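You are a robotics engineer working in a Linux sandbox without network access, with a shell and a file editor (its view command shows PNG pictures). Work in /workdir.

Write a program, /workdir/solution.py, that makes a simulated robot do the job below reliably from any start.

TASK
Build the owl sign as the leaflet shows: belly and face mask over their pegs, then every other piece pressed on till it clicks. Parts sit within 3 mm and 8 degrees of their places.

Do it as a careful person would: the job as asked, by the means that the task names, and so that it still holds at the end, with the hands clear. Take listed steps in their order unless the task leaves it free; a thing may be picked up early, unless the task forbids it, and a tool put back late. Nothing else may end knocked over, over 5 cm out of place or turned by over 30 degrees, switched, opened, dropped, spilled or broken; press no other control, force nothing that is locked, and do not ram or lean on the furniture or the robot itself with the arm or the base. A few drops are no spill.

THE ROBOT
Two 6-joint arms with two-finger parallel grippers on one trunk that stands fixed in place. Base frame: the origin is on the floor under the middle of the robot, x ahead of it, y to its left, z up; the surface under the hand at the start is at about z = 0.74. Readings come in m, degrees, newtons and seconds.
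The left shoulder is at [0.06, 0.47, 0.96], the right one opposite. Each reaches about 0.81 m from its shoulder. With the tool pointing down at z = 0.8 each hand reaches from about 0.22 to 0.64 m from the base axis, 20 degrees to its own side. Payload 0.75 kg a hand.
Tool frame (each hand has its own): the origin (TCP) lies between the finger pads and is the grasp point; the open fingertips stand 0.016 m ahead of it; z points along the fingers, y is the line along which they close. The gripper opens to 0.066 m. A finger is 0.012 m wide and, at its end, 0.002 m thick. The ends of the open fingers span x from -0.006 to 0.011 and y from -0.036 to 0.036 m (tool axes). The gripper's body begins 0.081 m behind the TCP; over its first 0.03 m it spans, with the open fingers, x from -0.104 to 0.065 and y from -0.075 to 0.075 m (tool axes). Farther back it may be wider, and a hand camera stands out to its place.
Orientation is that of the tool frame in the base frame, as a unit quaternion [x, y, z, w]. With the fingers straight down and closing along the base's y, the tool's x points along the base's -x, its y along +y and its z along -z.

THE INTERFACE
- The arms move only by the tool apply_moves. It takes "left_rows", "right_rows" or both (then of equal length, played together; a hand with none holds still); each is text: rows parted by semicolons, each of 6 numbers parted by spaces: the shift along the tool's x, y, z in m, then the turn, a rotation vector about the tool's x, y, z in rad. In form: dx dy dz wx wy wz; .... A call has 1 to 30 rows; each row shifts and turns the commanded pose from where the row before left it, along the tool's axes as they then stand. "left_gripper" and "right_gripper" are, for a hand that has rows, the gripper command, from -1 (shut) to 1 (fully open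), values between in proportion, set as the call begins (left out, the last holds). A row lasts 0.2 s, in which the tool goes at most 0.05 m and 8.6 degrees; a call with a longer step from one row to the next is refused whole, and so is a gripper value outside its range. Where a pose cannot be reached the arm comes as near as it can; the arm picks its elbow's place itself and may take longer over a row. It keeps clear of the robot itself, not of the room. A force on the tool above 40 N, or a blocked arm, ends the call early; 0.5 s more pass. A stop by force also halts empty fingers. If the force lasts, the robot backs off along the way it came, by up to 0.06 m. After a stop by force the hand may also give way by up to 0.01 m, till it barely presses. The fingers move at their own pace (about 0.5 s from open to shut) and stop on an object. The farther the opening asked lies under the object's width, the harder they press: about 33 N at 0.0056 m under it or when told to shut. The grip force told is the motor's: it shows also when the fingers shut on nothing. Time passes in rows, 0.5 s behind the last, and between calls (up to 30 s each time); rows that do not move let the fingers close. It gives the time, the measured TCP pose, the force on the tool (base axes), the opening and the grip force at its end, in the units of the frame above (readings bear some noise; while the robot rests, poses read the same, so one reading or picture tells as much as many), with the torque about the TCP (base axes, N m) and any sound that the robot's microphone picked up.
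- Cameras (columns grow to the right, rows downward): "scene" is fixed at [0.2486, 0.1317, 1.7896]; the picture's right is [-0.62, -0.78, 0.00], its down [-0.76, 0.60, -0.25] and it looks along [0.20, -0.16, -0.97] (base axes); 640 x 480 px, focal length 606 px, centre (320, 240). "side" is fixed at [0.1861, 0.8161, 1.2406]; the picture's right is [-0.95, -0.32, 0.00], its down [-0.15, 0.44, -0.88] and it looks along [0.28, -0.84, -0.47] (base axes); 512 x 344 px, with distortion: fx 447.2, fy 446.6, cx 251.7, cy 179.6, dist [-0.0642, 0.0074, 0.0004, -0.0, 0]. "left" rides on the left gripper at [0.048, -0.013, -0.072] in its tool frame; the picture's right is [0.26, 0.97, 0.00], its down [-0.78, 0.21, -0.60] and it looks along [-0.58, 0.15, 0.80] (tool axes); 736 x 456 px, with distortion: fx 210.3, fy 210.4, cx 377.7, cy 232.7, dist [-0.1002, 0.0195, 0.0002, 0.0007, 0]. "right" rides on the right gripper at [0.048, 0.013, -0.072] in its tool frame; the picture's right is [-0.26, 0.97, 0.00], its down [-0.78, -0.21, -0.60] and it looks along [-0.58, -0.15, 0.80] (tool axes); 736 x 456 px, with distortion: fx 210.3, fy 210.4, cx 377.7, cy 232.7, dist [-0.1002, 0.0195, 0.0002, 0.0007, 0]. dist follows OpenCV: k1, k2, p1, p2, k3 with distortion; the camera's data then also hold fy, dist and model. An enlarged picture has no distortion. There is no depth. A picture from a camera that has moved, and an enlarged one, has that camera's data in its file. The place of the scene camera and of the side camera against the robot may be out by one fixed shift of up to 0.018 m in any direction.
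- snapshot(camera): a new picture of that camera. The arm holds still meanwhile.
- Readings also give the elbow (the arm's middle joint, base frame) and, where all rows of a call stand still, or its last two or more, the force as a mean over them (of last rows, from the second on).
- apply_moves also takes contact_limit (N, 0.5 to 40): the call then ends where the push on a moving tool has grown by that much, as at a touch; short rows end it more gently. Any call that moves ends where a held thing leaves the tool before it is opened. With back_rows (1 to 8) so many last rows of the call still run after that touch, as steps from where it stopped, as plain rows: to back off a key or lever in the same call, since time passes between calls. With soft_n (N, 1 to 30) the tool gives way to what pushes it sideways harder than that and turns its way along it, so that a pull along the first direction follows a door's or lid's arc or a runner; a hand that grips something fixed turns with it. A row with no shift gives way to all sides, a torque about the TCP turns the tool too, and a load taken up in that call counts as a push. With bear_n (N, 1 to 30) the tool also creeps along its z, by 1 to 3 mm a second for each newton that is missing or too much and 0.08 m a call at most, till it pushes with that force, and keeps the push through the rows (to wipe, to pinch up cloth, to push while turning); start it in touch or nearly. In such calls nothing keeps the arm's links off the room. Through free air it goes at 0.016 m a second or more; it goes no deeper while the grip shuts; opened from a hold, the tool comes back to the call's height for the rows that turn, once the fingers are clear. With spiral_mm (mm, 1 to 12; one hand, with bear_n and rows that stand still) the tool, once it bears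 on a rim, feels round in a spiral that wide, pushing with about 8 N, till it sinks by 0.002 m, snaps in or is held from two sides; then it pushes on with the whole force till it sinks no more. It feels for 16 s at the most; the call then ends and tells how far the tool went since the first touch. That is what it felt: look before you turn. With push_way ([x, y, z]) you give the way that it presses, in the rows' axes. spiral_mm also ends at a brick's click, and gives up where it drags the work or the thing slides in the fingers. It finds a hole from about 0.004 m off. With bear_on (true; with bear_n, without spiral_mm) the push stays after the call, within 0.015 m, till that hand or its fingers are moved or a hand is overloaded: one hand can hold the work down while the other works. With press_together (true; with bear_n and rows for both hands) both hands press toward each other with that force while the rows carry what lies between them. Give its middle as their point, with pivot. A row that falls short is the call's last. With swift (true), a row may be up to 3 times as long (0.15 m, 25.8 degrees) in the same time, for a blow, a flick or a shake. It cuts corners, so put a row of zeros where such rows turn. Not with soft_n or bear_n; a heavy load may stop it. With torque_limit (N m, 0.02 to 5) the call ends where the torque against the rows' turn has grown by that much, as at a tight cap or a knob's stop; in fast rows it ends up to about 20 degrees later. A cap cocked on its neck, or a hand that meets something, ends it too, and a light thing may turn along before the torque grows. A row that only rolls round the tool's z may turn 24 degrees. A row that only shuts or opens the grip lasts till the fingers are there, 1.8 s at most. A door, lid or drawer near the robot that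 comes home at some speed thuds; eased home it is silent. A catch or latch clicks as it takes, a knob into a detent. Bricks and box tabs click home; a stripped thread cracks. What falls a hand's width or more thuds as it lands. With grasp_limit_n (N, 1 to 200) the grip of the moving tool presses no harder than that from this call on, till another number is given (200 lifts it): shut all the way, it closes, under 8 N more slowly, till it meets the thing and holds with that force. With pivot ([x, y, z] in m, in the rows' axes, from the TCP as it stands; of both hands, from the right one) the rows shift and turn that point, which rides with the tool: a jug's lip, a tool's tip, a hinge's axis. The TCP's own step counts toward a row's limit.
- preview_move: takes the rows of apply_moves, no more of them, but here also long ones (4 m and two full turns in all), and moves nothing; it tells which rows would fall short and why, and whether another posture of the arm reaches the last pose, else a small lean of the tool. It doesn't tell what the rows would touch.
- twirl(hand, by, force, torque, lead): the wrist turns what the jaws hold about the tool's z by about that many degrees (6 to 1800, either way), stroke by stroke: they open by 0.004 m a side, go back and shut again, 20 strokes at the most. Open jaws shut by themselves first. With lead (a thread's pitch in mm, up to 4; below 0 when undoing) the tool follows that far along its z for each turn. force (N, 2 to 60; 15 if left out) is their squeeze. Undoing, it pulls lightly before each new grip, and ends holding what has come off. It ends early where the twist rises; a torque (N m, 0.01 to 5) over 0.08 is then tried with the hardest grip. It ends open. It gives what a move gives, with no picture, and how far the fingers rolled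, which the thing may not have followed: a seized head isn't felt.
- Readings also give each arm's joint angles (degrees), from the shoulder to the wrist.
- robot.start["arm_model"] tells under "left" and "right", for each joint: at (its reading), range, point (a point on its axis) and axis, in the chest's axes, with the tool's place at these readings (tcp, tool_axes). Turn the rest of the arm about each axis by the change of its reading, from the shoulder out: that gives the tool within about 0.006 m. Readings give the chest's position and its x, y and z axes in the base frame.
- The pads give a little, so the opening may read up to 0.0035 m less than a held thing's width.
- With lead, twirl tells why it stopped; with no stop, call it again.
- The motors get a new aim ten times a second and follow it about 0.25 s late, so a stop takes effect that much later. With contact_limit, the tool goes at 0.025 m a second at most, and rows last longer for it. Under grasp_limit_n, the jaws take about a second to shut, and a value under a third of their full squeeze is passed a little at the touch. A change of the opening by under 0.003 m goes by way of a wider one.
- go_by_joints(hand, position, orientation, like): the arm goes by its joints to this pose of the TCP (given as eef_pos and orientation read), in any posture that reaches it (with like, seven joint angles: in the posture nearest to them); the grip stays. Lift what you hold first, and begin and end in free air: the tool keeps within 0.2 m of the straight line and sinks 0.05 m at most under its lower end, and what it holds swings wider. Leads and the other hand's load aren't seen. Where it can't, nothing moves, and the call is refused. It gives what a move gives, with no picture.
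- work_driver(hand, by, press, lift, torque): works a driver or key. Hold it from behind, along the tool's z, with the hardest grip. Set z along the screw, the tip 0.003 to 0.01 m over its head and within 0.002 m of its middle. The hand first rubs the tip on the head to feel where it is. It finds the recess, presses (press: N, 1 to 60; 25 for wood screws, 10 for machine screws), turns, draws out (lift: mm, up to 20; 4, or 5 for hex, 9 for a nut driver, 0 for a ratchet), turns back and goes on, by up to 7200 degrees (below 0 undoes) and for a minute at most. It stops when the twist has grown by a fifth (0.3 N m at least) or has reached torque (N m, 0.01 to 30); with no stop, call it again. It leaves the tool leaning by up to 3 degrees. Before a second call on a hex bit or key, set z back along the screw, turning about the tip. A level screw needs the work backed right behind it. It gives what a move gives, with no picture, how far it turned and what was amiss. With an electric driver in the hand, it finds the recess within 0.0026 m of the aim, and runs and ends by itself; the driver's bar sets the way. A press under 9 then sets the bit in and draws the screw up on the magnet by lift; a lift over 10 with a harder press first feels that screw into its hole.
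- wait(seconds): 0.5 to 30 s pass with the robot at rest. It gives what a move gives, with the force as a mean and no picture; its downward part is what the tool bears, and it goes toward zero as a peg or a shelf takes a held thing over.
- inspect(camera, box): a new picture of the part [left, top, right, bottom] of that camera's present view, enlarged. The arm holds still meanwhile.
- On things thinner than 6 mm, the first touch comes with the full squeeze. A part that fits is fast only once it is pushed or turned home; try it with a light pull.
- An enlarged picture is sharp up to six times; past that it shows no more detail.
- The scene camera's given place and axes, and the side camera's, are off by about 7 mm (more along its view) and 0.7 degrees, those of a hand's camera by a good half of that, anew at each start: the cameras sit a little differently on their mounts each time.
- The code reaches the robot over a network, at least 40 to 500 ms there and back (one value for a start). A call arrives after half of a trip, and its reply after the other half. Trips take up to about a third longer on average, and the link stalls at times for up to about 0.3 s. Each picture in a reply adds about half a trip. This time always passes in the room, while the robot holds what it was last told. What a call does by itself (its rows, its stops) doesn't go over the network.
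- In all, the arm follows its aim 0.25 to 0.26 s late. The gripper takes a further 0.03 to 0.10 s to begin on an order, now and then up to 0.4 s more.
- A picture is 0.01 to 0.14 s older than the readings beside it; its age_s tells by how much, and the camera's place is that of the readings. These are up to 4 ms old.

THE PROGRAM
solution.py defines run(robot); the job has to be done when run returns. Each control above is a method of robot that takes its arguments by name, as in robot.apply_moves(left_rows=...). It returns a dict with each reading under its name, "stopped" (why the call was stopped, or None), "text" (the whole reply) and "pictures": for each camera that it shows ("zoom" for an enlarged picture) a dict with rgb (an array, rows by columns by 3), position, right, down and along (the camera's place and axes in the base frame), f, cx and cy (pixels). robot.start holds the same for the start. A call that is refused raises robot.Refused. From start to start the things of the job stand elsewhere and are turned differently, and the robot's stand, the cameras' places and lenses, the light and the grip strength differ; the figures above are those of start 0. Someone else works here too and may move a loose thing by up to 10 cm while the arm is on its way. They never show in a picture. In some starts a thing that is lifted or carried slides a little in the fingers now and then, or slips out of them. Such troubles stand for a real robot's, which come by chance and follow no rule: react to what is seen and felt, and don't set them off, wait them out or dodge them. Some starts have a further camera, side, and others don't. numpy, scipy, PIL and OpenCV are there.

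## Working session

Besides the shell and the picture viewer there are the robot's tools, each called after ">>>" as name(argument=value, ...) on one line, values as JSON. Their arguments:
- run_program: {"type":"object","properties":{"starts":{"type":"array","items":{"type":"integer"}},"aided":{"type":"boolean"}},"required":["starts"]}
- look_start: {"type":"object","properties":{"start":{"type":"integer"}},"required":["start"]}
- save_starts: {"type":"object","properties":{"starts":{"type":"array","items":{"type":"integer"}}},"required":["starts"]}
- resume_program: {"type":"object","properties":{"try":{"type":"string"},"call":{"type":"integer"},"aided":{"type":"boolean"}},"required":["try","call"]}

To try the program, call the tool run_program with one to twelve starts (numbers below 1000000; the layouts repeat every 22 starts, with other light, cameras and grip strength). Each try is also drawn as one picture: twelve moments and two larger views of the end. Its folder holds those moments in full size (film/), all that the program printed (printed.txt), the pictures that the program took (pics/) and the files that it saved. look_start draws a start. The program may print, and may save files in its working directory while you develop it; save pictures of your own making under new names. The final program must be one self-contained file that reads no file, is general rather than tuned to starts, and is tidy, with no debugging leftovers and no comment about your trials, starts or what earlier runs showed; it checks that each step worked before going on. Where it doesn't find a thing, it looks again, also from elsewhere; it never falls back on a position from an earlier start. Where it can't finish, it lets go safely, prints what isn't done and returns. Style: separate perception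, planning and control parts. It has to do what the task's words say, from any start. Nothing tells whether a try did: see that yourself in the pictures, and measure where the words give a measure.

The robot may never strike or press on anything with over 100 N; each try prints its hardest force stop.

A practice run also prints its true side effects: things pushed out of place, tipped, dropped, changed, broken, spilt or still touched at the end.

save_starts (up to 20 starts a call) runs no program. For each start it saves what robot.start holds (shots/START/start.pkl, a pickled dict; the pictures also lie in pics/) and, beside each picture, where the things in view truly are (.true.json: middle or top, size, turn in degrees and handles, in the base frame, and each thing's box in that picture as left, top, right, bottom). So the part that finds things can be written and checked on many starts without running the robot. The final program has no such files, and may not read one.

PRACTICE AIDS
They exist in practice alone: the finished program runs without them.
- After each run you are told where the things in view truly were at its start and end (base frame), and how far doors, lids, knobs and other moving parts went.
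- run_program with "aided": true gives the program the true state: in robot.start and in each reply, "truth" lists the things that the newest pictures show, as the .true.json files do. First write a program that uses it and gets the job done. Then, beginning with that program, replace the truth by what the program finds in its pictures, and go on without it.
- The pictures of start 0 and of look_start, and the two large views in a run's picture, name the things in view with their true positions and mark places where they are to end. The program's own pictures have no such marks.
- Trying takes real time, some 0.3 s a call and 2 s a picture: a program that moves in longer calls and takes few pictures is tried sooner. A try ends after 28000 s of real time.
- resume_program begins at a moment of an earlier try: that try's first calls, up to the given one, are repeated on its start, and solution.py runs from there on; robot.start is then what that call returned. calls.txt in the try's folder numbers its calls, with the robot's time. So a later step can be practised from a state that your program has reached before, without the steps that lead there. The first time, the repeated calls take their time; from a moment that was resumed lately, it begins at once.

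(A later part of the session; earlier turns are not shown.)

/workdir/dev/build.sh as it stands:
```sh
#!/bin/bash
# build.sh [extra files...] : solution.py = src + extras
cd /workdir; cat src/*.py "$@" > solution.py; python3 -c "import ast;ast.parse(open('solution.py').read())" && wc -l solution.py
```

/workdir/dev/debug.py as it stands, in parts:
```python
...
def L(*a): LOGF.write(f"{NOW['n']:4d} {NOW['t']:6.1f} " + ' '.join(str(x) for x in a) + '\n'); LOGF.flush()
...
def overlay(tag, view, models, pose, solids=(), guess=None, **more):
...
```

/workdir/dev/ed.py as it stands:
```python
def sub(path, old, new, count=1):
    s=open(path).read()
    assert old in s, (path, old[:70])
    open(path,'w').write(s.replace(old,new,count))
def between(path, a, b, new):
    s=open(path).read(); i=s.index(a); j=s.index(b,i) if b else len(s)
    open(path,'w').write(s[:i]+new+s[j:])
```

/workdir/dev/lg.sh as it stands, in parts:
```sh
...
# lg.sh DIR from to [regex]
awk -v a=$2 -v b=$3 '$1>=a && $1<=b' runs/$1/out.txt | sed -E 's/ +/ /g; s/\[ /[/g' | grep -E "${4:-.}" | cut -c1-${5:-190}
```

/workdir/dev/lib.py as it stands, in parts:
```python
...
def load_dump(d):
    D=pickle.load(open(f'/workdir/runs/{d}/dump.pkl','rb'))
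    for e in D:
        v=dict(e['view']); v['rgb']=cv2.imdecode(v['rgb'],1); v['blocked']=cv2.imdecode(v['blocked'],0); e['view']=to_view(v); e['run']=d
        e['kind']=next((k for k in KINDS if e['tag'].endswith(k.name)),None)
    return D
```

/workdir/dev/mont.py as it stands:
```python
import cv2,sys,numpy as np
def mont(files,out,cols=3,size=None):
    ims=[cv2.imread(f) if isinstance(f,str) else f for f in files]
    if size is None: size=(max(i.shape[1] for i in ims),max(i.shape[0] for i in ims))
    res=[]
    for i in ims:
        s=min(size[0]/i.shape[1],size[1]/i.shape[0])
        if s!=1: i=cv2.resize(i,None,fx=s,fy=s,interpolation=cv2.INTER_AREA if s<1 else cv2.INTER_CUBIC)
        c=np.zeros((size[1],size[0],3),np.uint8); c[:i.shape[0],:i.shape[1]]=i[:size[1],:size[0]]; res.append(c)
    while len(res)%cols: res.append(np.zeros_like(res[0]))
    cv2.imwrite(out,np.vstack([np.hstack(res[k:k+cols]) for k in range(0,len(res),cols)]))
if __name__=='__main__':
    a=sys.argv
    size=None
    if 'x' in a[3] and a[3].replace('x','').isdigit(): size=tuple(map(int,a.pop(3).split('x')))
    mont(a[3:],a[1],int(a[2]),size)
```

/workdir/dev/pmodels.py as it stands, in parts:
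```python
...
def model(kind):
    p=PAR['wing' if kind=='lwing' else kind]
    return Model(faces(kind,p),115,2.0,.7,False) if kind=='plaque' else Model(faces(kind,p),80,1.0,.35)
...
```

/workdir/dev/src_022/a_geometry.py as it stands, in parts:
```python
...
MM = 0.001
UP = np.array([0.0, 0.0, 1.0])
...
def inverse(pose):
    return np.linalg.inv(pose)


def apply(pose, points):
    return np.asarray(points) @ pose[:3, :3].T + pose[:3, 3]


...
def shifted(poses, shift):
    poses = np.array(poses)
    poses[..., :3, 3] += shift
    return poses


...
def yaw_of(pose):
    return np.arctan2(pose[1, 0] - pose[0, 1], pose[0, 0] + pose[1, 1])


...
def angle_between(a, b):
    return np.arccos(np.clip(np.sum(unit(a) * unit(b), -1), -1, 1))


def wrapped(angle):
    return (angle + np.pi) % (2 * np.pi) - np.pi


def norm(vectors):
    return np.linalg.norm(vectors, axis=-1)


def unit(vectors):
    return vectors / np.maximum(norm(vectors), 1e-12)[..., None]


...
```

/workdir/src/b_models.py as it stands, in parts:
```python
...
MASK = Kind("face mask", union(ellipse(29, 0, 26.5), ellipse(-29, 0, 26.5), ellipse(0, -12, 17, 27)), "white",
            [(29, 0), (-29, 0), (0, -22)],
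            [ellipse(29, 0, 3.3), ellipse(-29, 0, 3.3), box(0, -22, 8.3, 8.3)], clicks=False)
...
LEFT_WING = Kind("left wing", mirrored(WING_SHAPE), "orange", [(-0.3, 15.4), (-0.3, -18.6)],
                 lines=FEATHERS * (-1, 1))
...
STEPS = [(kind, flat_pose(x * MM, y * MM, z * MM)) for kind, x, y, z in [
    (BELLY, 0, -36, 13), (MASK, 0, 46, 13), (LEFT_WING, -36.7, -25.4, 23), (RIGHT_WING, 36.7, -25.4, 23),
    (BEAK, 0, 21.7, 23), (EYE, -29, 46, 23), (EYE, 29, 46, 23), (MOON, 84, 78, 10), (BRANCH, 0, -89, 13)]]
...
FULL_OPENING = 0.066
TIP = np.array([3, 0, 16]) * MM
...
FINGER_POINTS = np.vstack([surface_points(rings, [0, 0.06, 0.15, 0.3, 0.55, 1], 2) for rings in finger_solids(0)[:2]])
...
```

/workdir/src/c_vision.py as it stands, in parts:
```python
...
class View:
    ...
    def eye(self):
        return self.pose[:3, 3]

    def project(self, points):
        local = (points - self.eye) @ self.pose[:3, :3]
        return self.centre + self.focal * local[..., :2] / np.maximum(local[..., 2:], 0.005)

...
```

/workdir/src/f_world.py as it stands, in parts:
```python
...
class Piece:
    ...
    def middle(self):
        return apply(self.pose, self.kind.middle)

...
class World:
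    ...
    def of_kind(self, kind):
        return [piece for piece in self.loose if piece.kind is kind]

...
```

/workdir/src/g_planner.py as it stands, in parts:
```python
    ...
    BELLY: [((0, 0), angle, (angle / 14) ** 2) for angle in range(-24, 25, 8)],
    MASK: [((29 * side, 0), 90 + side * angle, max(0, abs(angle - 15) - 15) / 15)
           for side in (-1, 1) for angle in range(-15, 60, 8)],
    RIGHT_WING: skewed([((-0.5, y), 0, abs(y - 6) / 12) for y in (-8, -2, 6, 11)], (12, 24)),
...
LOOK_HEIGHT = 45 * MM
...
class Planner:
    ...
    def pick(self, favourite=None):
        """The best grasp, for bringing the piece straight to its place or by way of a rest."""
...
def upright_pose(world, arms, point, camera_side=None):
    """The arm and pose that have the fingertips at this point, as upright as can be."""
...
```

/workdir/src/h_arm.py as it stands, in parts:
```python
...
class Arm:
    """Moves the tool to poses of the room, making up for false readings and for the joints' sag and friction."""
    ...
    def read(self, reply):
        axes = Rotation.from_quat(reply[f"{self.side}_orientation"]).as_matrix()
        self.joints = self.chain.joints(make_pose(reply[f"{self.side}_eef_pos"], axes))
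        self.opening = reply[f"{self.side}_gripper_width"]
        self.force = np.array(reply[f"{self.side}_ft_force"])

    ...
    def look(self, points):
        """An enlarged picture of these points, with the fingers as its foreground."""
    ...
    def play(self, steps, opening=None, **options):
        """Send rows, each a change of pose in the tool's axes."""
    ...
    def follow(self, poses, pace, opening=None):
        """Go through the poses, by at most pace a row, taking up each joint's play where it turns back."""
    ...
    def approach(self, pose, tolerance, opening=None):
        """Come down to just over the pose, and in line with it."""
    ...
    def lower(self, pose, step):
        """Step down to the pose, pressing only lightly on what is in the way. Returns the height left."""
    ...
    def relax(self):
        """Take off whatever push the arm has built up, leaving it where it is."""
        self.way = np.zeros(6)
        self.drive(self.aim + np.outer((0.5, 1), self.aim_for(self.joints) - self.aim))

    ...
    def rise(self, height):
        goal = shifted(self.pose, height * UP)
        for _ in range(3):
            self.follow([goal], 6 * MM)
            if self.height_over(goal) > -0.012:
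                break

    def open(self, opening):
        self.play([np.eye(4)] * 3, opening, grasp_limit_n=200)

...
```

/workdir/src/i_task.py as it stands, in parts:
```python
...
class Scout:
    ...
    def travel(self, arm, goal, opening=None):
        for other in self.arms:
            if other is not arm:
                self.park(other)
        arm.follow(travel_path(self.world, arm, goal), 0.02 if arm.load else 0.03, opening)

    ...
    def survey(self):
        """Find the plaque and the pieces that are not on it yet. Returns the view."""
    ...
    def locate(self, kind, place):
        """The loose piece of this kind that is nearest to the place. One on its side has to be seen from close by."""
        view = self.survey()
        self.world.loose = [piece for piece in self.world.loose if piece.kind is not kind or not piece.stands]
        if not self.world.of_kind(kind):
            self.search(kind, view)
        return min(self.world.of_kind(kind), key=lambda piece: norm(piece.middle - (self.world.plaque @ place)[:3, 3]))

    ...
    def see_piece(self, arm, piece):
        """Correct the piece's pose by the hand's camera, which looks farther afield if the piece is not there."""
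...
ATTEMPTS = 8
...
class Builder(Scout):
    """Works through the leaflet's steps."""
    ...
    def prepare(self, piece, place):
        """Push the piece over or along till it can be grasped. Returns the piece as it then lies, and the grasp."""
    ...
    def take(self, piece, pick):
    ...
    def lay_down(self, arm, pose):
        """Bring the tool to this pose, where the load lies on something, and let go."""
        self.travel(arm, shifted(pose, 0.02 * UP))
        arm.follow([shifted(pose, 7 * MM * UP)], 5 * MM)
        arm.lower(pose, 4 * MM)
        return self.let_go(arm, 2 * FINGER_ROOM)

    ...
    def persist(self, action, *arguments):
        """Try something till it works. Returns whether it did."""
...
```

```bash
cd /workdir; python3 - <<'E'
exec(open('dev/ed.py').read())
sub('src/g_planner.py','''    MASK: [((29 * side, 0), 90 + side * angle, max(0, abs(angle - 15) - 15) / 15)
           for side in (-1, 1) for angle in range(-15, 60, 8)],''','''    MASK: [((29 * side, 0), 90 + side * angle, ((angle - 20) / 20) ** 2)
           for side in (-1, 1) for angle in range(4, 41, 6)],''')
E
cat dev/t13.py | head -40; cat > dev/exp11.py <<'E'
def w_build(self):
    self.persist(self.overview); [self.persist(self.calibrate, a) for a in self.arms]; self.survey()
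    far = sorted(self.world.loose, key=lambda p: -min(norm(p.middle - a.chain.shoulder) for a in self.arms))[:3]
    for number, first in enumerate(far):
        def go():
            self.survey()
            piece = min(self.world.of_kind(first.kind), key=lambda p: norm(p.middle - first.middle))
            arm = min(self.arms, key=lambda a: norm(piece.middle - a.chain.shoulder))
            inward = unit((arm.chain.shoulder - piece.middle) * (1, 1, 0))
            inner = piece.kind.model.inner_points[0]; inner = inner[piece.kind.shape(inner[:, :2] / MM) < -7]
            local = inner[np.argmax(apply(piece.pose, inner) @ inward)]
            arm, pose = upright_pose(self.world, self.arms, apply(piece.pose, local))
            self.travel(arm, shifted(pose, LOOK_HEIGHT * UP), FULL_OPENING); self.see_piece(arm, piece)
            arm, pose = upright_pose(self.world, self.arms, apply(piece.pose, local))
            pose = shifted(pose, apply(pose, TIP) - min(apply(pose, FINGER_POINTS), key=lambda p: p[2]))
            way = inward if piece.middle[2] > 0.7525 else np.array([0, np.sign(inward[1]), 0])
            self.travel(arm, shifted(pose, 0.025 * UP), 0.0)
            arm.approach(shifted(pose, 5 * MM * UP), 1.5 * MM)
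            arm.lower(pose, 4 * MM); a = arm.pose
            depth = (3, 6, 4.5)[number] * MM
            for k in range(4):
                arm.follow([shifted(pose, -depth * UP + way * 0.0125 * (k + s)) for s in (0, 1)], 2.5 * MM) if False else None
            arm.follow([shifted(pose, -depth * UP), shifted(pose, -depth * UP + way * 0.05)], 2.5 * MM); b = arm.pose
            arm.relax(); arm.rise(0.03)
            self.survey(); after = min(self.world.of_kind(first.kind), key=lambda p: norm(p.middle - piece.middle))
            L('=== DRAG', piece.kind.name, 'depth', depth, 'lean', np.degrees(angle_between(pose[:3, 2], -UP)).round(), 'finger', (b - a)[:3, 3] * 1e3, 'piece', (apply(after.pose, local) - apply(piece.pose, local)) * 1e3, 'turn', np.degrees(wrapped(yaw_of(after.pose) - yaw_of(piece.pose))).round())
        self.persist(go)
    return []
Builder.build = w_build; ATTEMPTS = 1
E
dev/build.sh dev/debug.py dev/exp11.py
```

```text
exec(open('/workdir/dev/lib.py').read())
class FakeArm:
    def __init__(s,S,h):
        s.side=h; s.is_parked=True; s.chain=Chain(S['arm_model'][h],S['chest position']); s.mount=inverse(rpose(S,h))@View(S['pictures'][h]).given_pose; s.strain=lambda P:s.chain.strain(s.chain.joints(P))
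def truth_world(n):
    T={}
    for cam in ('scene','side','left','right'):
        for t in json.load(open(f'/workdir/shots/{n}/pics/000_{cam}.true.json'))['things']: T[(t['name'],tuple(t['centre']))]=t
    T=list(T.values()); g=lambda s:[t for t in T if s in t['name']]
    p,b=g('plaque')[0],g('board')[0]; lf=g('leaflet')
    W=World(flat_pose(*p['centre'][:2],.759,np.radians(p['yaw'])),flat_pose(*b['centre'][:2],.749,np.radians(b['yaw']+90)),flat_pose(lf[0]['centre'][0]-.085,lf[0]['centre'][1],.74,0) if lf else flat_pose(b['centre'][0]+.23,0,.74))
    for k in KINDS:
        for t in g(k.name):
            c=np.array(t['centre']); loc=apply(inverse(W.board),c); out=np.array([np.sign(loc[0]),0,0]) if abs(loc[0])-.135>abs(loc[1])-.34 else np.array([0,np.sign(loc[1]),0])
            R=turn(np.cross(UP,W.board[:3,:3]@out)*np.radians(t['tilt'] if t['tilt']<80 else 0))@turn(UP*np.radians(t['yaw']))
            W.loose.append(Piece(k,make_pose(c-R@np.r_[(k.ring.min(0)+k.ring.max(0))[:2]/2,-.005],R)))
    return W
if __name__=='__main__':
  for n in (map(int,sys.argv[1:]) if len(sys.argv)>1 else range(22)):
    S=pickle.load(open(f'shots/{n}/start.pkl','rb')); arms=[FakeArm(S,h) for h in('left','right')]; W=truth_world(n); s=''; t0=time.time()
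    for k,place in STEPS:
        c=[p for p in W.loose if p.kind is k]
        if not c: continue
        P=Planner(W,arms,c[0],place); b=P.pick()
        if b.arm is None: s+=f"**{k.name[:6]} NONE pick{min(P.picking(a,P.piece.pose)[1].min() for a in arms):.0f} place{min(v.min() for v in P.onward_costs.values()):.0f}** "
        else:
            G=inverse(c[0].pose)@b.pose; direct=P.placing_cost(b.arm,G[None],np.array([b.width])).min()
            s+=f"{k.name[:3]}:{b.arm.side[0]}{b.cost:.0f}{'' if direct<b.cost else 'R'}({np.degrees(np.arcsin(-G[2,0])):.0f}{',%.0f'%np.degrees(np.arctan2(G[1,1],G[0,1])%np.pi) if b.cost>9 else ''}) "
        W.loose.remove(c[0]); W.done.append((k,place))
    print(n,s,f'{time.time()-t0:.1f}s')
2224 solution.py
```

>>> run_program(starts=[669,678,679], aided=true)

```text
start 669: the program ran to its end; ended at 199 s after 88 calls; force stops 0; side effects: none; picture: runs/026_start669/film.png
truly, at the start (base frame, m): owl plaque middle [0.432, -0.11, 0.764], turned 62.0 degrees; owl belly middle [0.46, 0.097, 0.754], turned 74.0 degrees; owl face mask middle [0.452, 0.261, 0.754], turned -1.0 degrees; owl branch middle [0.618, -0.323, 0.754], turned 0.0 degrees; owl right wing middle [0.459, -0.419, 0.753], turned -178.0 degrees; owl left wing middle [0.645, 0.056, 0.751], turned -118.0 degrees; owl beak middle [0.615, -0.241, 0.754], turned 60.0 degrees; owl eye middle [0.372, -0.296, 0.754], turned -17.0 degrees; owl eye middle [0.63, -0.134, 0.752], turned -103.0 degrees; owl moon middle [0.403, 0.189, 0.754], turned 78.0 degrees; beige work board middle [0.492, -0.072, 0.744], turned -92.0 degrees
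truly, at the end (base frame, m): owl plaque middle [0.432, -0.11, 0.764], turned 62.0 degrees; owl belly middle [0.46, 0.097, 0.754], turned 74.0 degrees; owl face mask middle [0.452, 0.261, 0.754], turned -1.0 degrees; owl branch middle [0.618, -0.323, 0.754], turned 0.0 degrees; owl right wing middle [0.459, -0.419, 0.753], turned -178.0 degrees; owl left wing middle [0.647, 0.056, 0.751], turned -119.0 degrees; owl beak middle [0.615, -0.241, 0.754], turned 60.0 degrees; owl eye middle [0.372, -0.296, 0.754], turned -17.0 degrees; owl eye middle [0.63, -0.134, 0.752], turned -103.0 degrees; owl moon middle [0.403, 0.189, 0.754], turned 78.0 degrees
    return bound(*args, **kwds)
ValueError: attempt to get argmax of an empty sequence

start 678: the program ran to its end; ended at 319 s after 116 calls; force stops 0; side effects: none; picture: runs/026_start678/film.png
truly, at the start (base frame, m): owl plaque middle [0.538, 0.025, 0.764], turned -90.0 degrees; owl belly middle [0.429, 0.341, 0.754], turned 111.0 degrees; owl face mask middle [0.598, 0.192, 0.754], turned 1.0 degrees; owl branch middle [0.725, -0.206, 0.745], turned -82.0 degrees; owl right wing middle [0.296, -0.182, 0.745], turned -95.0 degrees; owl left wing middle [0.351, -0.027, 0.745], turned -26.0 degrees; owl beak middle [0.585, -0.196, 0.754], turned 0.0 degrees; owl eye middle [0.527, -0.207, 0.754], turned -148.0 degrees; owl eye middle [0.366, -0.337, 0.745], turned 158.0 degrees; owl moon middle [0.622, 0.346, 0.754], turned 99.0 degrees; beige work board middle [0.543, 0.025, 0.744], turned -90.0 degrees
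truly, at the end (base frame, m): owl plaque middle [0.538, 0.025, 0.764], turned -90.0 degrees; owl belly middle [0.429, 0.341, 0.754], turned 111.0 degrees; owl face mask middle [0.564, 0.21, 0.754], turned 1.0 degrees; owl branch middle [0.717, -0.156, 0.745], turned -81.0 degrees; owl right wing middle [0.296, -0.182, 0.745], turned -95.0 degrees; owl left wing middle [0.351, -0.027, 0.745], turned -26.0 degrees; owl beak middle [0.575, -0.201, 0.756], turned -65.0 degrees; owl eye middle [0.519, -0.209, 0.754], turned -150.0 degrees; owl eye middle [0.366, -0.337, 0.745], turned 158.0 degrees; owl moon middle [0.622, 0.346, 0.754], turned 99.0 degrees
The owl sign is built.

start 679: the program ran to its end; ended at 130 s after 51 calls; force stops 0; side effects: none; picture: runs/026_start679/film.png
truly, at the start (base frame, m): owl plaque middle [0.538, -0.025, 0.764], turned -90.0 degrees; owl belly middle [0.348, 0.171, 0.745], turned 0.0 degrees; owl face mask middle [0.682, 0.205, 0.753], turned -130.0 degrees; owl branch middle [0.613, -0.353, 0.754], turned -93.0 degrees; owl right wing middle [0.274, -0.146, 0.745], turned 159.0 degrees; owl left wing middle [0.507, 0.289, 0.754], turned 142.0 degrees; owl beak middle [0.465, -0.368, 0.752], turned 113.0 degrees; owl eye middle [0.722, -0.29, 0.745], turned -135.0 degrees; owl eye middle [0.373, -0.169, 0.745], turned 69.0 degrees; owl moon middle [0.595, 0.311, 0.754], turned -91.0 degrees; beige work board middle [0.543, -0.025, 0.744], turned -90.0 degrees
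truly, at the end (base frame, m): owl plaque middle [0.538, -0.025, 0.764], turned -90.0 degrees; owl belly middle [0.348, 0.171, 0.745], turned 0.0 degrees; owl face mask middle [0.682, 0.205, 0.753], turned -130.0 degrees; owl branch middle [0.613, -0.353, 0.754], turned -93.0 degrees; owl right wing middle [0.274, -0.146, 0.745], turned 159.0 degrees; owl left wing middle [0.507, 0.289, 0.754], turned 142.0 degrees; owl beak middle [0.465, -0.368, 0.752], turned 113.0 degrees; owl eye middle [0.722, -0.29, 0.745], turned -135.0 degrees; owl eye middle [0.373, -0.169, 0.745], turned 69.0 degrees; owl moon middle [0.595, 0.311, 0.754], turned -91.0 degrees
    return bound(*args, **kwds)
ValueError: attempt to get argmax of an empty sequence
```

```bash
cd /workdir; for s in 669 678 679; do grep -E "DRAG|mv . go<|lower go" runs/026_start$s/out.txt | sed -E 's/ +/ /g' | cut -c1-200; done
```

```text
 71 166.7 lower go left 0.4
 72 172.3 mv l go<persist<run p [576.8 103.8 768.2] err [ 0.5 -1.6 -2.7 -0.2 -0.1 -0.1] F [ 3.8 -2.7 -2.6] w 0.0
 82 185.8 === DRAG left wing depth 0.003 lean 35.0 finger [-41.1 27. -6.1] piece [ 4.7 -1.5 1.6] turn -0.0
 63 176.9 lower go left -4.1
 64 182.6 mv r go<persist<run p [ 651.5 -235.8 764.7] err [-1.3 0.6 -3.2 -0.7 0.3 -0. ] F [ 5.6 2. -2.2] w 0.0
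 72 199.6 === DRAG branch depth 0.003 lean 35.0 finger [-45.9 -18. -2.1] piece [-3.6 3.3 -5.3] turn 1.0
 85 240.3 lower go left 0.6
 86 246.2 mv l go<persist<run p [494.1 239.5 773.7] err [ 4.3 -1.8 6.2 -0.5 -0.6 -0.4] F [ 4.7 -2.9 2. ] w 0.0
 94 259.1 === DRAG face mask depth 0.006 lean 0.0 finger [-41.8 21.5 -0.4] piece [-32.4 16.3 2.4] turn 0.0
 107 297.3 lower go left 0.9
 108 303.4 mv r go<persist<run p [ 524.4 -213.7 769.5] err [-0.2 -0.6 -0.8 -0.2 0.1 0.2] F [ 3.6 1.9 -1.5] w 0.1
 116 317.2 === DRAG beak depth 0.0045000000000000005 lean 10.0 finger [-43.8 -24.1 -6.2] piece [-16.1 -2.7 5.3] turn -115.0
```

```bash
cd /workdir; cat > dev/exp12.py <<'E'
def w_build(self):
    self.persist(self.overview); self.persist(self.calibrate, self.arms[0]); self.arms = self.arms[:1] + self.arms[1:]
    kind, place = STEPS[2]
    def snap(arm, tag):
        view = arm.look(apply(arm.pose, TIP + np.array([(x, y, 0) for x in (-.04, .03) for y in (-.045, .045)])))
        overlay(tag, view, [kind.model], P[0].pose)
    P = []
    def close(arm):
        snap(arm, 'a'); L('tip', apply(inverse(P[0].pose) @ arm.pose, TIP) * 1e3)
        arm.play([np.eye(4)] * 6, 0.0, grasp_limit_n=6); snap(arm, 'b'); L('w', arm.opening * 1e3)
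        arm.play([np.eye(4)] * 3, 0.0, grasp_limit_n=200); snap(arm, 'c'); L('w', arm.opening * 1e3)
    Arm.close = close
    def go():
        try: piece, pick = self.prepare(self.locate(kind, place), place); P[:] = [piece]; self.take(piece, pick); self.lay_down(pick.arm, self.way_back)
        except Setback as e: L('=== SETBACK', e); raise
    self.persist(go); return []
Builder.build = w_build; ATTEMPTS = 1
E
dev/build.sh dev/debug.py dev/exp12.py
```

```text
2212 solution.py
```

>>> run_program(starts=[669,449,9], aided=true)

```text
start 669: the program ran to its end; ended at 118 s after 54 calls; force stops 0; side effects: none; picture: runs/027_start669/film.png
truly, at the start (base frame, m): owl plaque middle [0.432, -0.11, 0.764], turned 62.0 degrees; owl belly middle [0.46, 0.097, 0.754], turned 74.0 degrees; owl face mask middle [0.452, 0.261, 0.754], turned -1.0 degrees; owl branch middle [0.618, -0.323, 0.754], turned 0.0 degrees; owl right wing middle [0.459, -0.419, 0.753], turned -178.0 degrees; owl left wing middle [0.645, 0.056, 0.751], turned -118.0 degrees; owl beak middle [0.615, -0.241, 0.754], turned 60.0 degrees; owl eye middle [0.372, -0.296, 0.754], turned -17.0 degrees; owl eye middle [0.63, -0.134, 0.752], turned -103.0 degrees; owl moon middle [0.403, 0.189, 0.754], turned 78.0 degrees; beige work board middle [0.492, -0.072, 0.744], turned -92.0 degrees
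truly, at the end (base frame, m): owl plaque middle [0.432, -0.11, 0.764], turned 62.0 degrees; owl belly middle [0.46, 0.097, 0.754], turned 74.0 degrees; owl face mask middle [0.452, 0.261, 0.754], turned -1.0 degrees; owl branch middle [0.618, -0.323, 0.754], turned 0.0 degrees; owl right wing middle [0.459, -0.419, 0.753], turned -178.0 degrees; owl left wing middle [0.685, 0.044, 0.745], turned -84.0 degrees; owl beak middle [0.615, -0.241, 0.754], turned 60.0 degrees; owl eye middle [0.372, -0.296, 0.754], turned -17.0 degrees; owl eye middle [0.63, -0.134, 0.752], turned -103.0 degrees; owl moon middle [0.403, 0.189, 0.754], turned 78.0 degrees
Setback: the left arm did not get through: stopped in row 3 (left hand): the held thing left the tool; the commanded pose is now the measured one.
The owl sign is built.

start 449: the program ran to its end; ended at 119 s after 54 calls; force stops 0; side effects: none; picture: runs/027_start449/film.png
truly, at the start (base frame, m): owl plaque middle [0.432, -0.11, 0.764], turned 62.0 degrees; owl belly middle [0.46, 0.097, 0.754], turned 74.0 degrees; owl face mask middle [0.452, 0.261, 0.754], turned -1.0 degrees; owl branch middle [0.618, -0.323, 0.754], turned 0.0 degrees; owl right wing middle [0.458, -0.419, 0.753], turned -178.0 degrees; owl left wing middle [0.645, 0.056, 0.751], turned -118.0 degrees; owl beak middle [0.615, -0.241, 0.754], turned 60.0 degrees; owl eye middle [0.372, -0.296, 0.754], turned -17.0 degrees; owl eye middle [0.63, -0.134, 0.752], turned -103.0 degrees; owl moon middle [0.403, 0.188, 0.754], turned 78.0 degrees; beige work board middle [0.492, -0.072, 0.744], turned -92.0 degrees
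truly, at the end (base frame, m): owl plaque middle [0.432, -0.11, 0.764], turned 62.0 degrees; owl belly middle [0.46, 0.097, 0.754], turned 74.0 degrees; owl face mask middle [0.452, 0.261, 0.754], turned -1.0 degrees; owl branch middle [0.618, -0.323, 0.754], turned 0.0 degrees; owl right wing middle [0.458, -0.419, 0.753], turned -178.0 degrees; owl left wing middle [0.667, 0.035, 0.745], turned -131.0 degrees; owl beak middle [0.615, -0.241, 0.754], turned 60.0 degrees; owl eye middle [0.372, -0.296, 0.754], turned -17.0 degrees; owl eye middle [0.63, -0.134, 0.752], turned -103.0 degrees; owl moon middle [0.403, 0.188, 0.754], turned 78.0 degrees
Setback: the left wing is not in the hand.
The owl sign is built.

start 9: the program ran to its end; ended at 111 s after 53 calls; force stops 0; side effects: none; picture: runs/027_start9/film.png
truly, at the start (base frame, m): owl plaque middle [0.432, -0.11, 0.764], turned 62.0 degrees; owl belly middle [0.46, 0.097, 0.754], turned 74.0 degrees; owl face mask middle [0.452, 0.261, 0.754], turned -1.0 degrees; owl branch middle [0.618, -0.323, 0.754], turned 0.0 degrees; owl right wing middle [0.458, -0.419, 0.753], turned -178.0 degrees; owl left wing middle [0.645, 0.056, 0.751], turned -118.0 degrees; owl beak middle [0.615, -0.241, 0.754], turned 60.0 degrees; owl eye middle [0.372, -0.296, 0.754], turned -17.0 degrees; owl eye middle [0.63, -0.134, 0.752], turned -103.0 degrees; owl moon middle [0.403, 0.188, 0.754], turned 78.0 degrees; beige work board middle [0.492, -0.072, 0.744], turned -92.0 degrees
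truly, at the end (base frame, m): owl plaque middle [0.432, -0.11, 0.764], turned 62.0 degrees; owl belly middle [0.46, 0.097, 0.754], turned 74.0 degrees; owl face mask middle [0.452, 0.261, 0.754], turned -1.0 degrees; owl branch middle [0.618, -0.323, 0.754], turned 0.0 degrees; owl right wing middle [0.458, -0.419, 0.753], turned -178.0 degrees; owl left wing middle [0.671, 0.041, 0.745], turned -119.0 degrees; owl beak middle [0.615, -0.241, 0.754], turned 60.0 degrees; owl eye middle [0.372, -0.296, 0.754], turned -17.0 degrees; owl eye middle [0.63, -0.134, 0.752], turned -103.0 degrees; owl moon middle [0.403, 0.188, 0.754], turned 78.0 degrees
Setback: the left wing is not in the hand.
The owl sign is built.
```

```bash
cd /workdir; for s in 669 449 9; do grep -E " pick | tip \[| w [0-9.]+$|SETB|piece" runs/027_start$s/out.txt | grep -v " mv \| cr " | sed -E 's/ +/ /g' | cut -c1-200; done; python3 dev/mont.py view/m.png 3 520x330 $(for s in 669 449 9; do ls runs/027_start$s/o*_[abc].jpg; done)
```

```text
 35 64.2 pick left wing cost 16.3 left q [-34. 67. 42. -1. 33. -10.] tip [-0. -6.1 -4.2] lean 39 w 32.6 0.5s
 38 88.9 piece left wing see_piece<size_up<prepare merit 1.19 moved [-2.5 1.7 -1.4 0.7 -1.6 -1.1] at [648.5 57.7 754.3] tilt 10.9 0.3s
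 38 88.9 pick left wing cost 15.3 left q [-35. 65. 46. 0. 30. -10.] tip [-0. -6.1 -4.2] lean 40 w 32.6 0.5s
 45 98.3 tip [ 0.5 -6.3 -3.6]
 47 101.4 w 25.5
 49 103.6 w 24.6
 50 105.2 === SETBACK the left arm did not get through: stopped in row 3 (left hand): the held thing left the tool; the commanded pose is now the measured one
 52 107.9 open l moved [ 0.7 -0.2 0.8 -0.1 -0.2 -0. ] F [0.7 0.1 0. ] w 6.1
 34 61.5 pick left wing cost 15.7 left q [-35. 66. 44. 0. 32. -8.] tip [-0. -6.1 -4.2] lean 39 w 32.6 0.5s
 37 85.9 piece left wing see_piece<size_up<prepare merit 1.19 moved [-1.9 0.6 -1.6 -0.8 -0.2 0.2] at [640.8 44.8 754.7] tilt 11.2 0.3s
 37 85.9 pick left wing cost 15.1 left q [-34. 65. 46. -0. 30. -9.] tip [-0. -6.1 -4.2] lean 40 w 32.6 0.5s
 44 95.9 tip [ 1.3 -5.5 -4.6]
 46 100.7 w 0.5
 48 102.5 w 0.5
 49 105.4 === SETBACK the left wing is not in the hand
 51 107.9 open l moved [ 0. 0. 0.3 0. -0. 0. ] F [ 3.4 -1.7 -1.5] w 4.7
 35 60.5 pick left wing cost 15.6 left q [-34. 66. 43. -1. 32. -9.] tip [-0. -6.1 -4.2] lean 39 w 32.6 0.5s
 38 83.7 piece left wing see_piece<size_up<prepare merit 1.15 moved [-2.4 2. -1.3 -0.1 -0.4 0.1] at [655. 73. 754.3] tilt 11.1 0.4s
 38 83.7 pick left wing cost 14.8 left q [-35. 65. 46. -0. 30. -10.] tip [-0. -6.1 -4.2] lean 40 w 32.6 0.5s
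 44 91.3 tip [-1.3 -5.5 -3.4]
 46 95.8 w 0.0
 48 97.3 w 0.0
 49 99.9 === SETBACK the left wing is not in the hand
 51 102.4 open l moved [-0.1 1.4 -0.1 0.4 0.2 0.4] F [ 0.9 -0.1 -1.1] w 6.0
```

View /workdir/view/m.png

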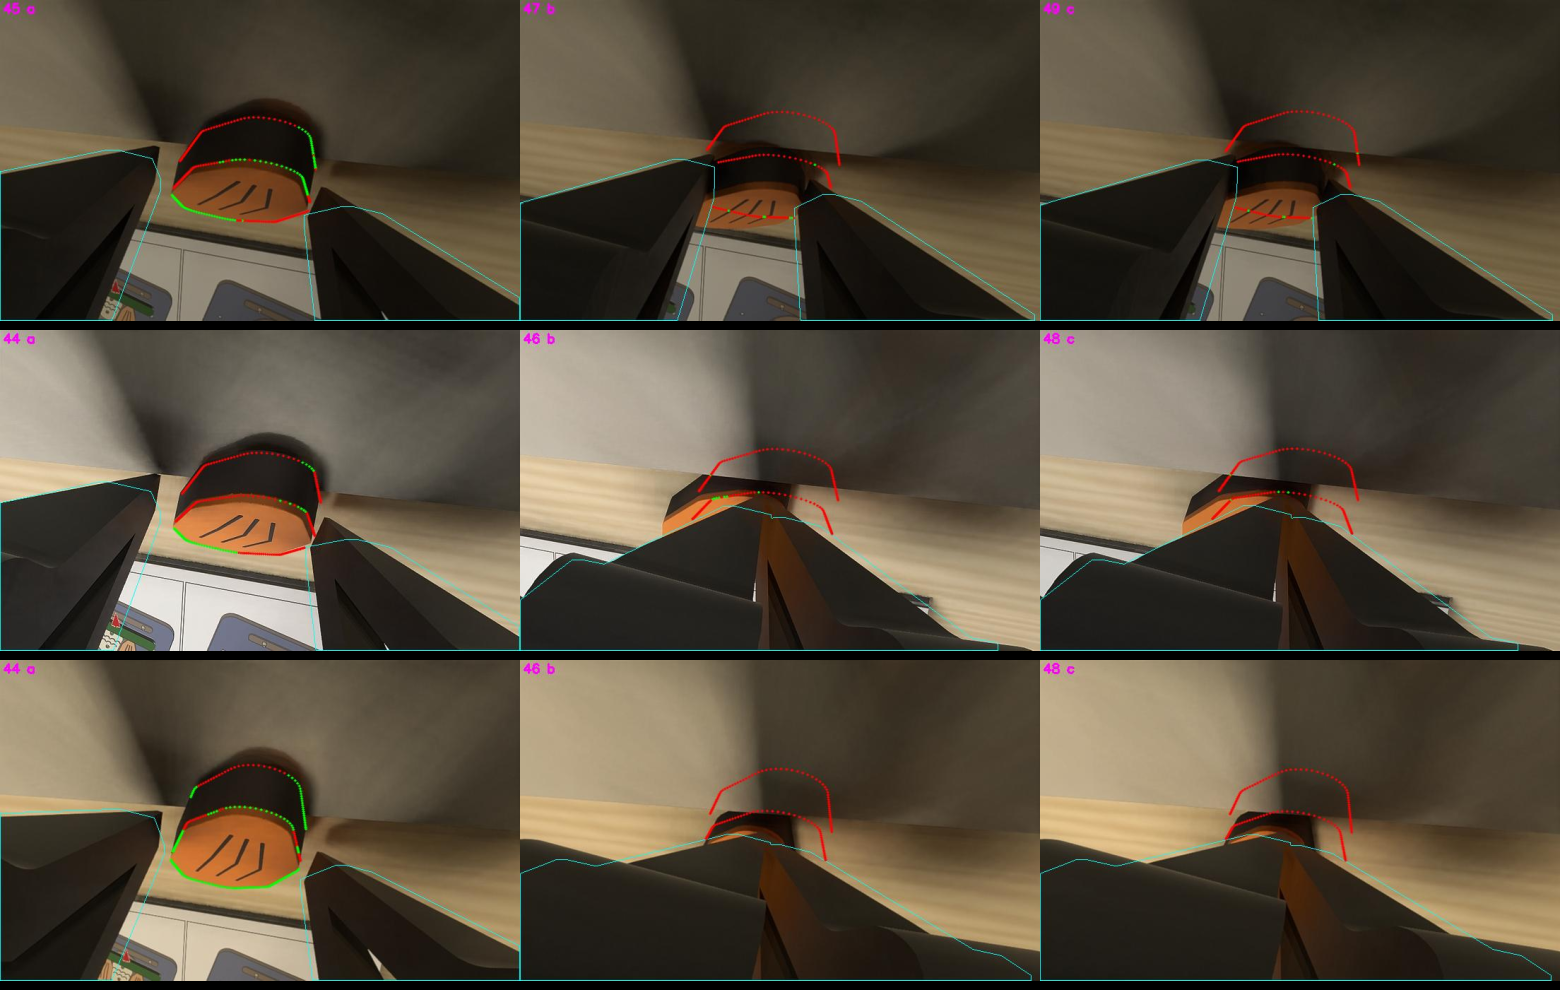

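```bash
cd /workdir; cat > /tmp/a.py <<'E'
exec(open('/workdir/dev/lib.py').read())
ims=[]
for d in ('027_start669','027_start449','027_start9'):
    for e in load_dump(d):
        if e['tag']=='a':
            v=e['view']; im=np.clip(v.rgb[:,:,::-1]*1.0,0,255); im=(255*(im/255)**.55).astype(np.uint8).copy()
            S=3; im=cv2.resize(im,None,fx=S,fy=S,interpolation=cv2.INTER_CUBIC)
            P=lambda p:(v.project(p)+.5)*S-.5
            for rings in v.foreground[:2]:
                a,b=P(rings[0]),P(rings[1])
                cv2.polylines(im,[a.round().astype(np.int32)],True,(0,255,255),1)
                for p,q in zip(a,b): cv2.line(im,tuple(p.round().astype(int).tolist()),tuple(q.round().astype(int).tolist()),(0,255,0),1)
            k=LEFT_WING
            for z in (0,-.01):
                cv2.polylines(im,[P(apply(e['pose'],k.ring+z*UP)).round().astype(np.int32)],True,(255,0,255),1)
            for y in (-20,-15,-10,-5,0):
                a=P(apply(e['pose'],np.array([(-.022,y*MM,-.008),(.022,y*MM,-.008)]))).round().astype(int); cv2.line(im,tuple(a[0].tolist()),tuple(a[1].tolist()),(255,255,0),1)
            c=P(np.vstack([r[0] for r in v.foreground[:2]]).mean(0)).astype(int); print(v.focal,im.shape)
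            ims.append(im[max(c[1]-330,0):c[1]+150,max(c[0]-390,0):c[0]+390])
cv2.imwrite('view/m.png',np.vstack([cv2.resize(i,(780,480)) for i in ims[:2]]))
E
python3 /tmp/a.py
```

```text
[545.4 545.4] (1362, 2208, 3)
[568.6 568.6] (1362, 2208, 3)
[472.2 472.2] (1362, 2208, 3)
```

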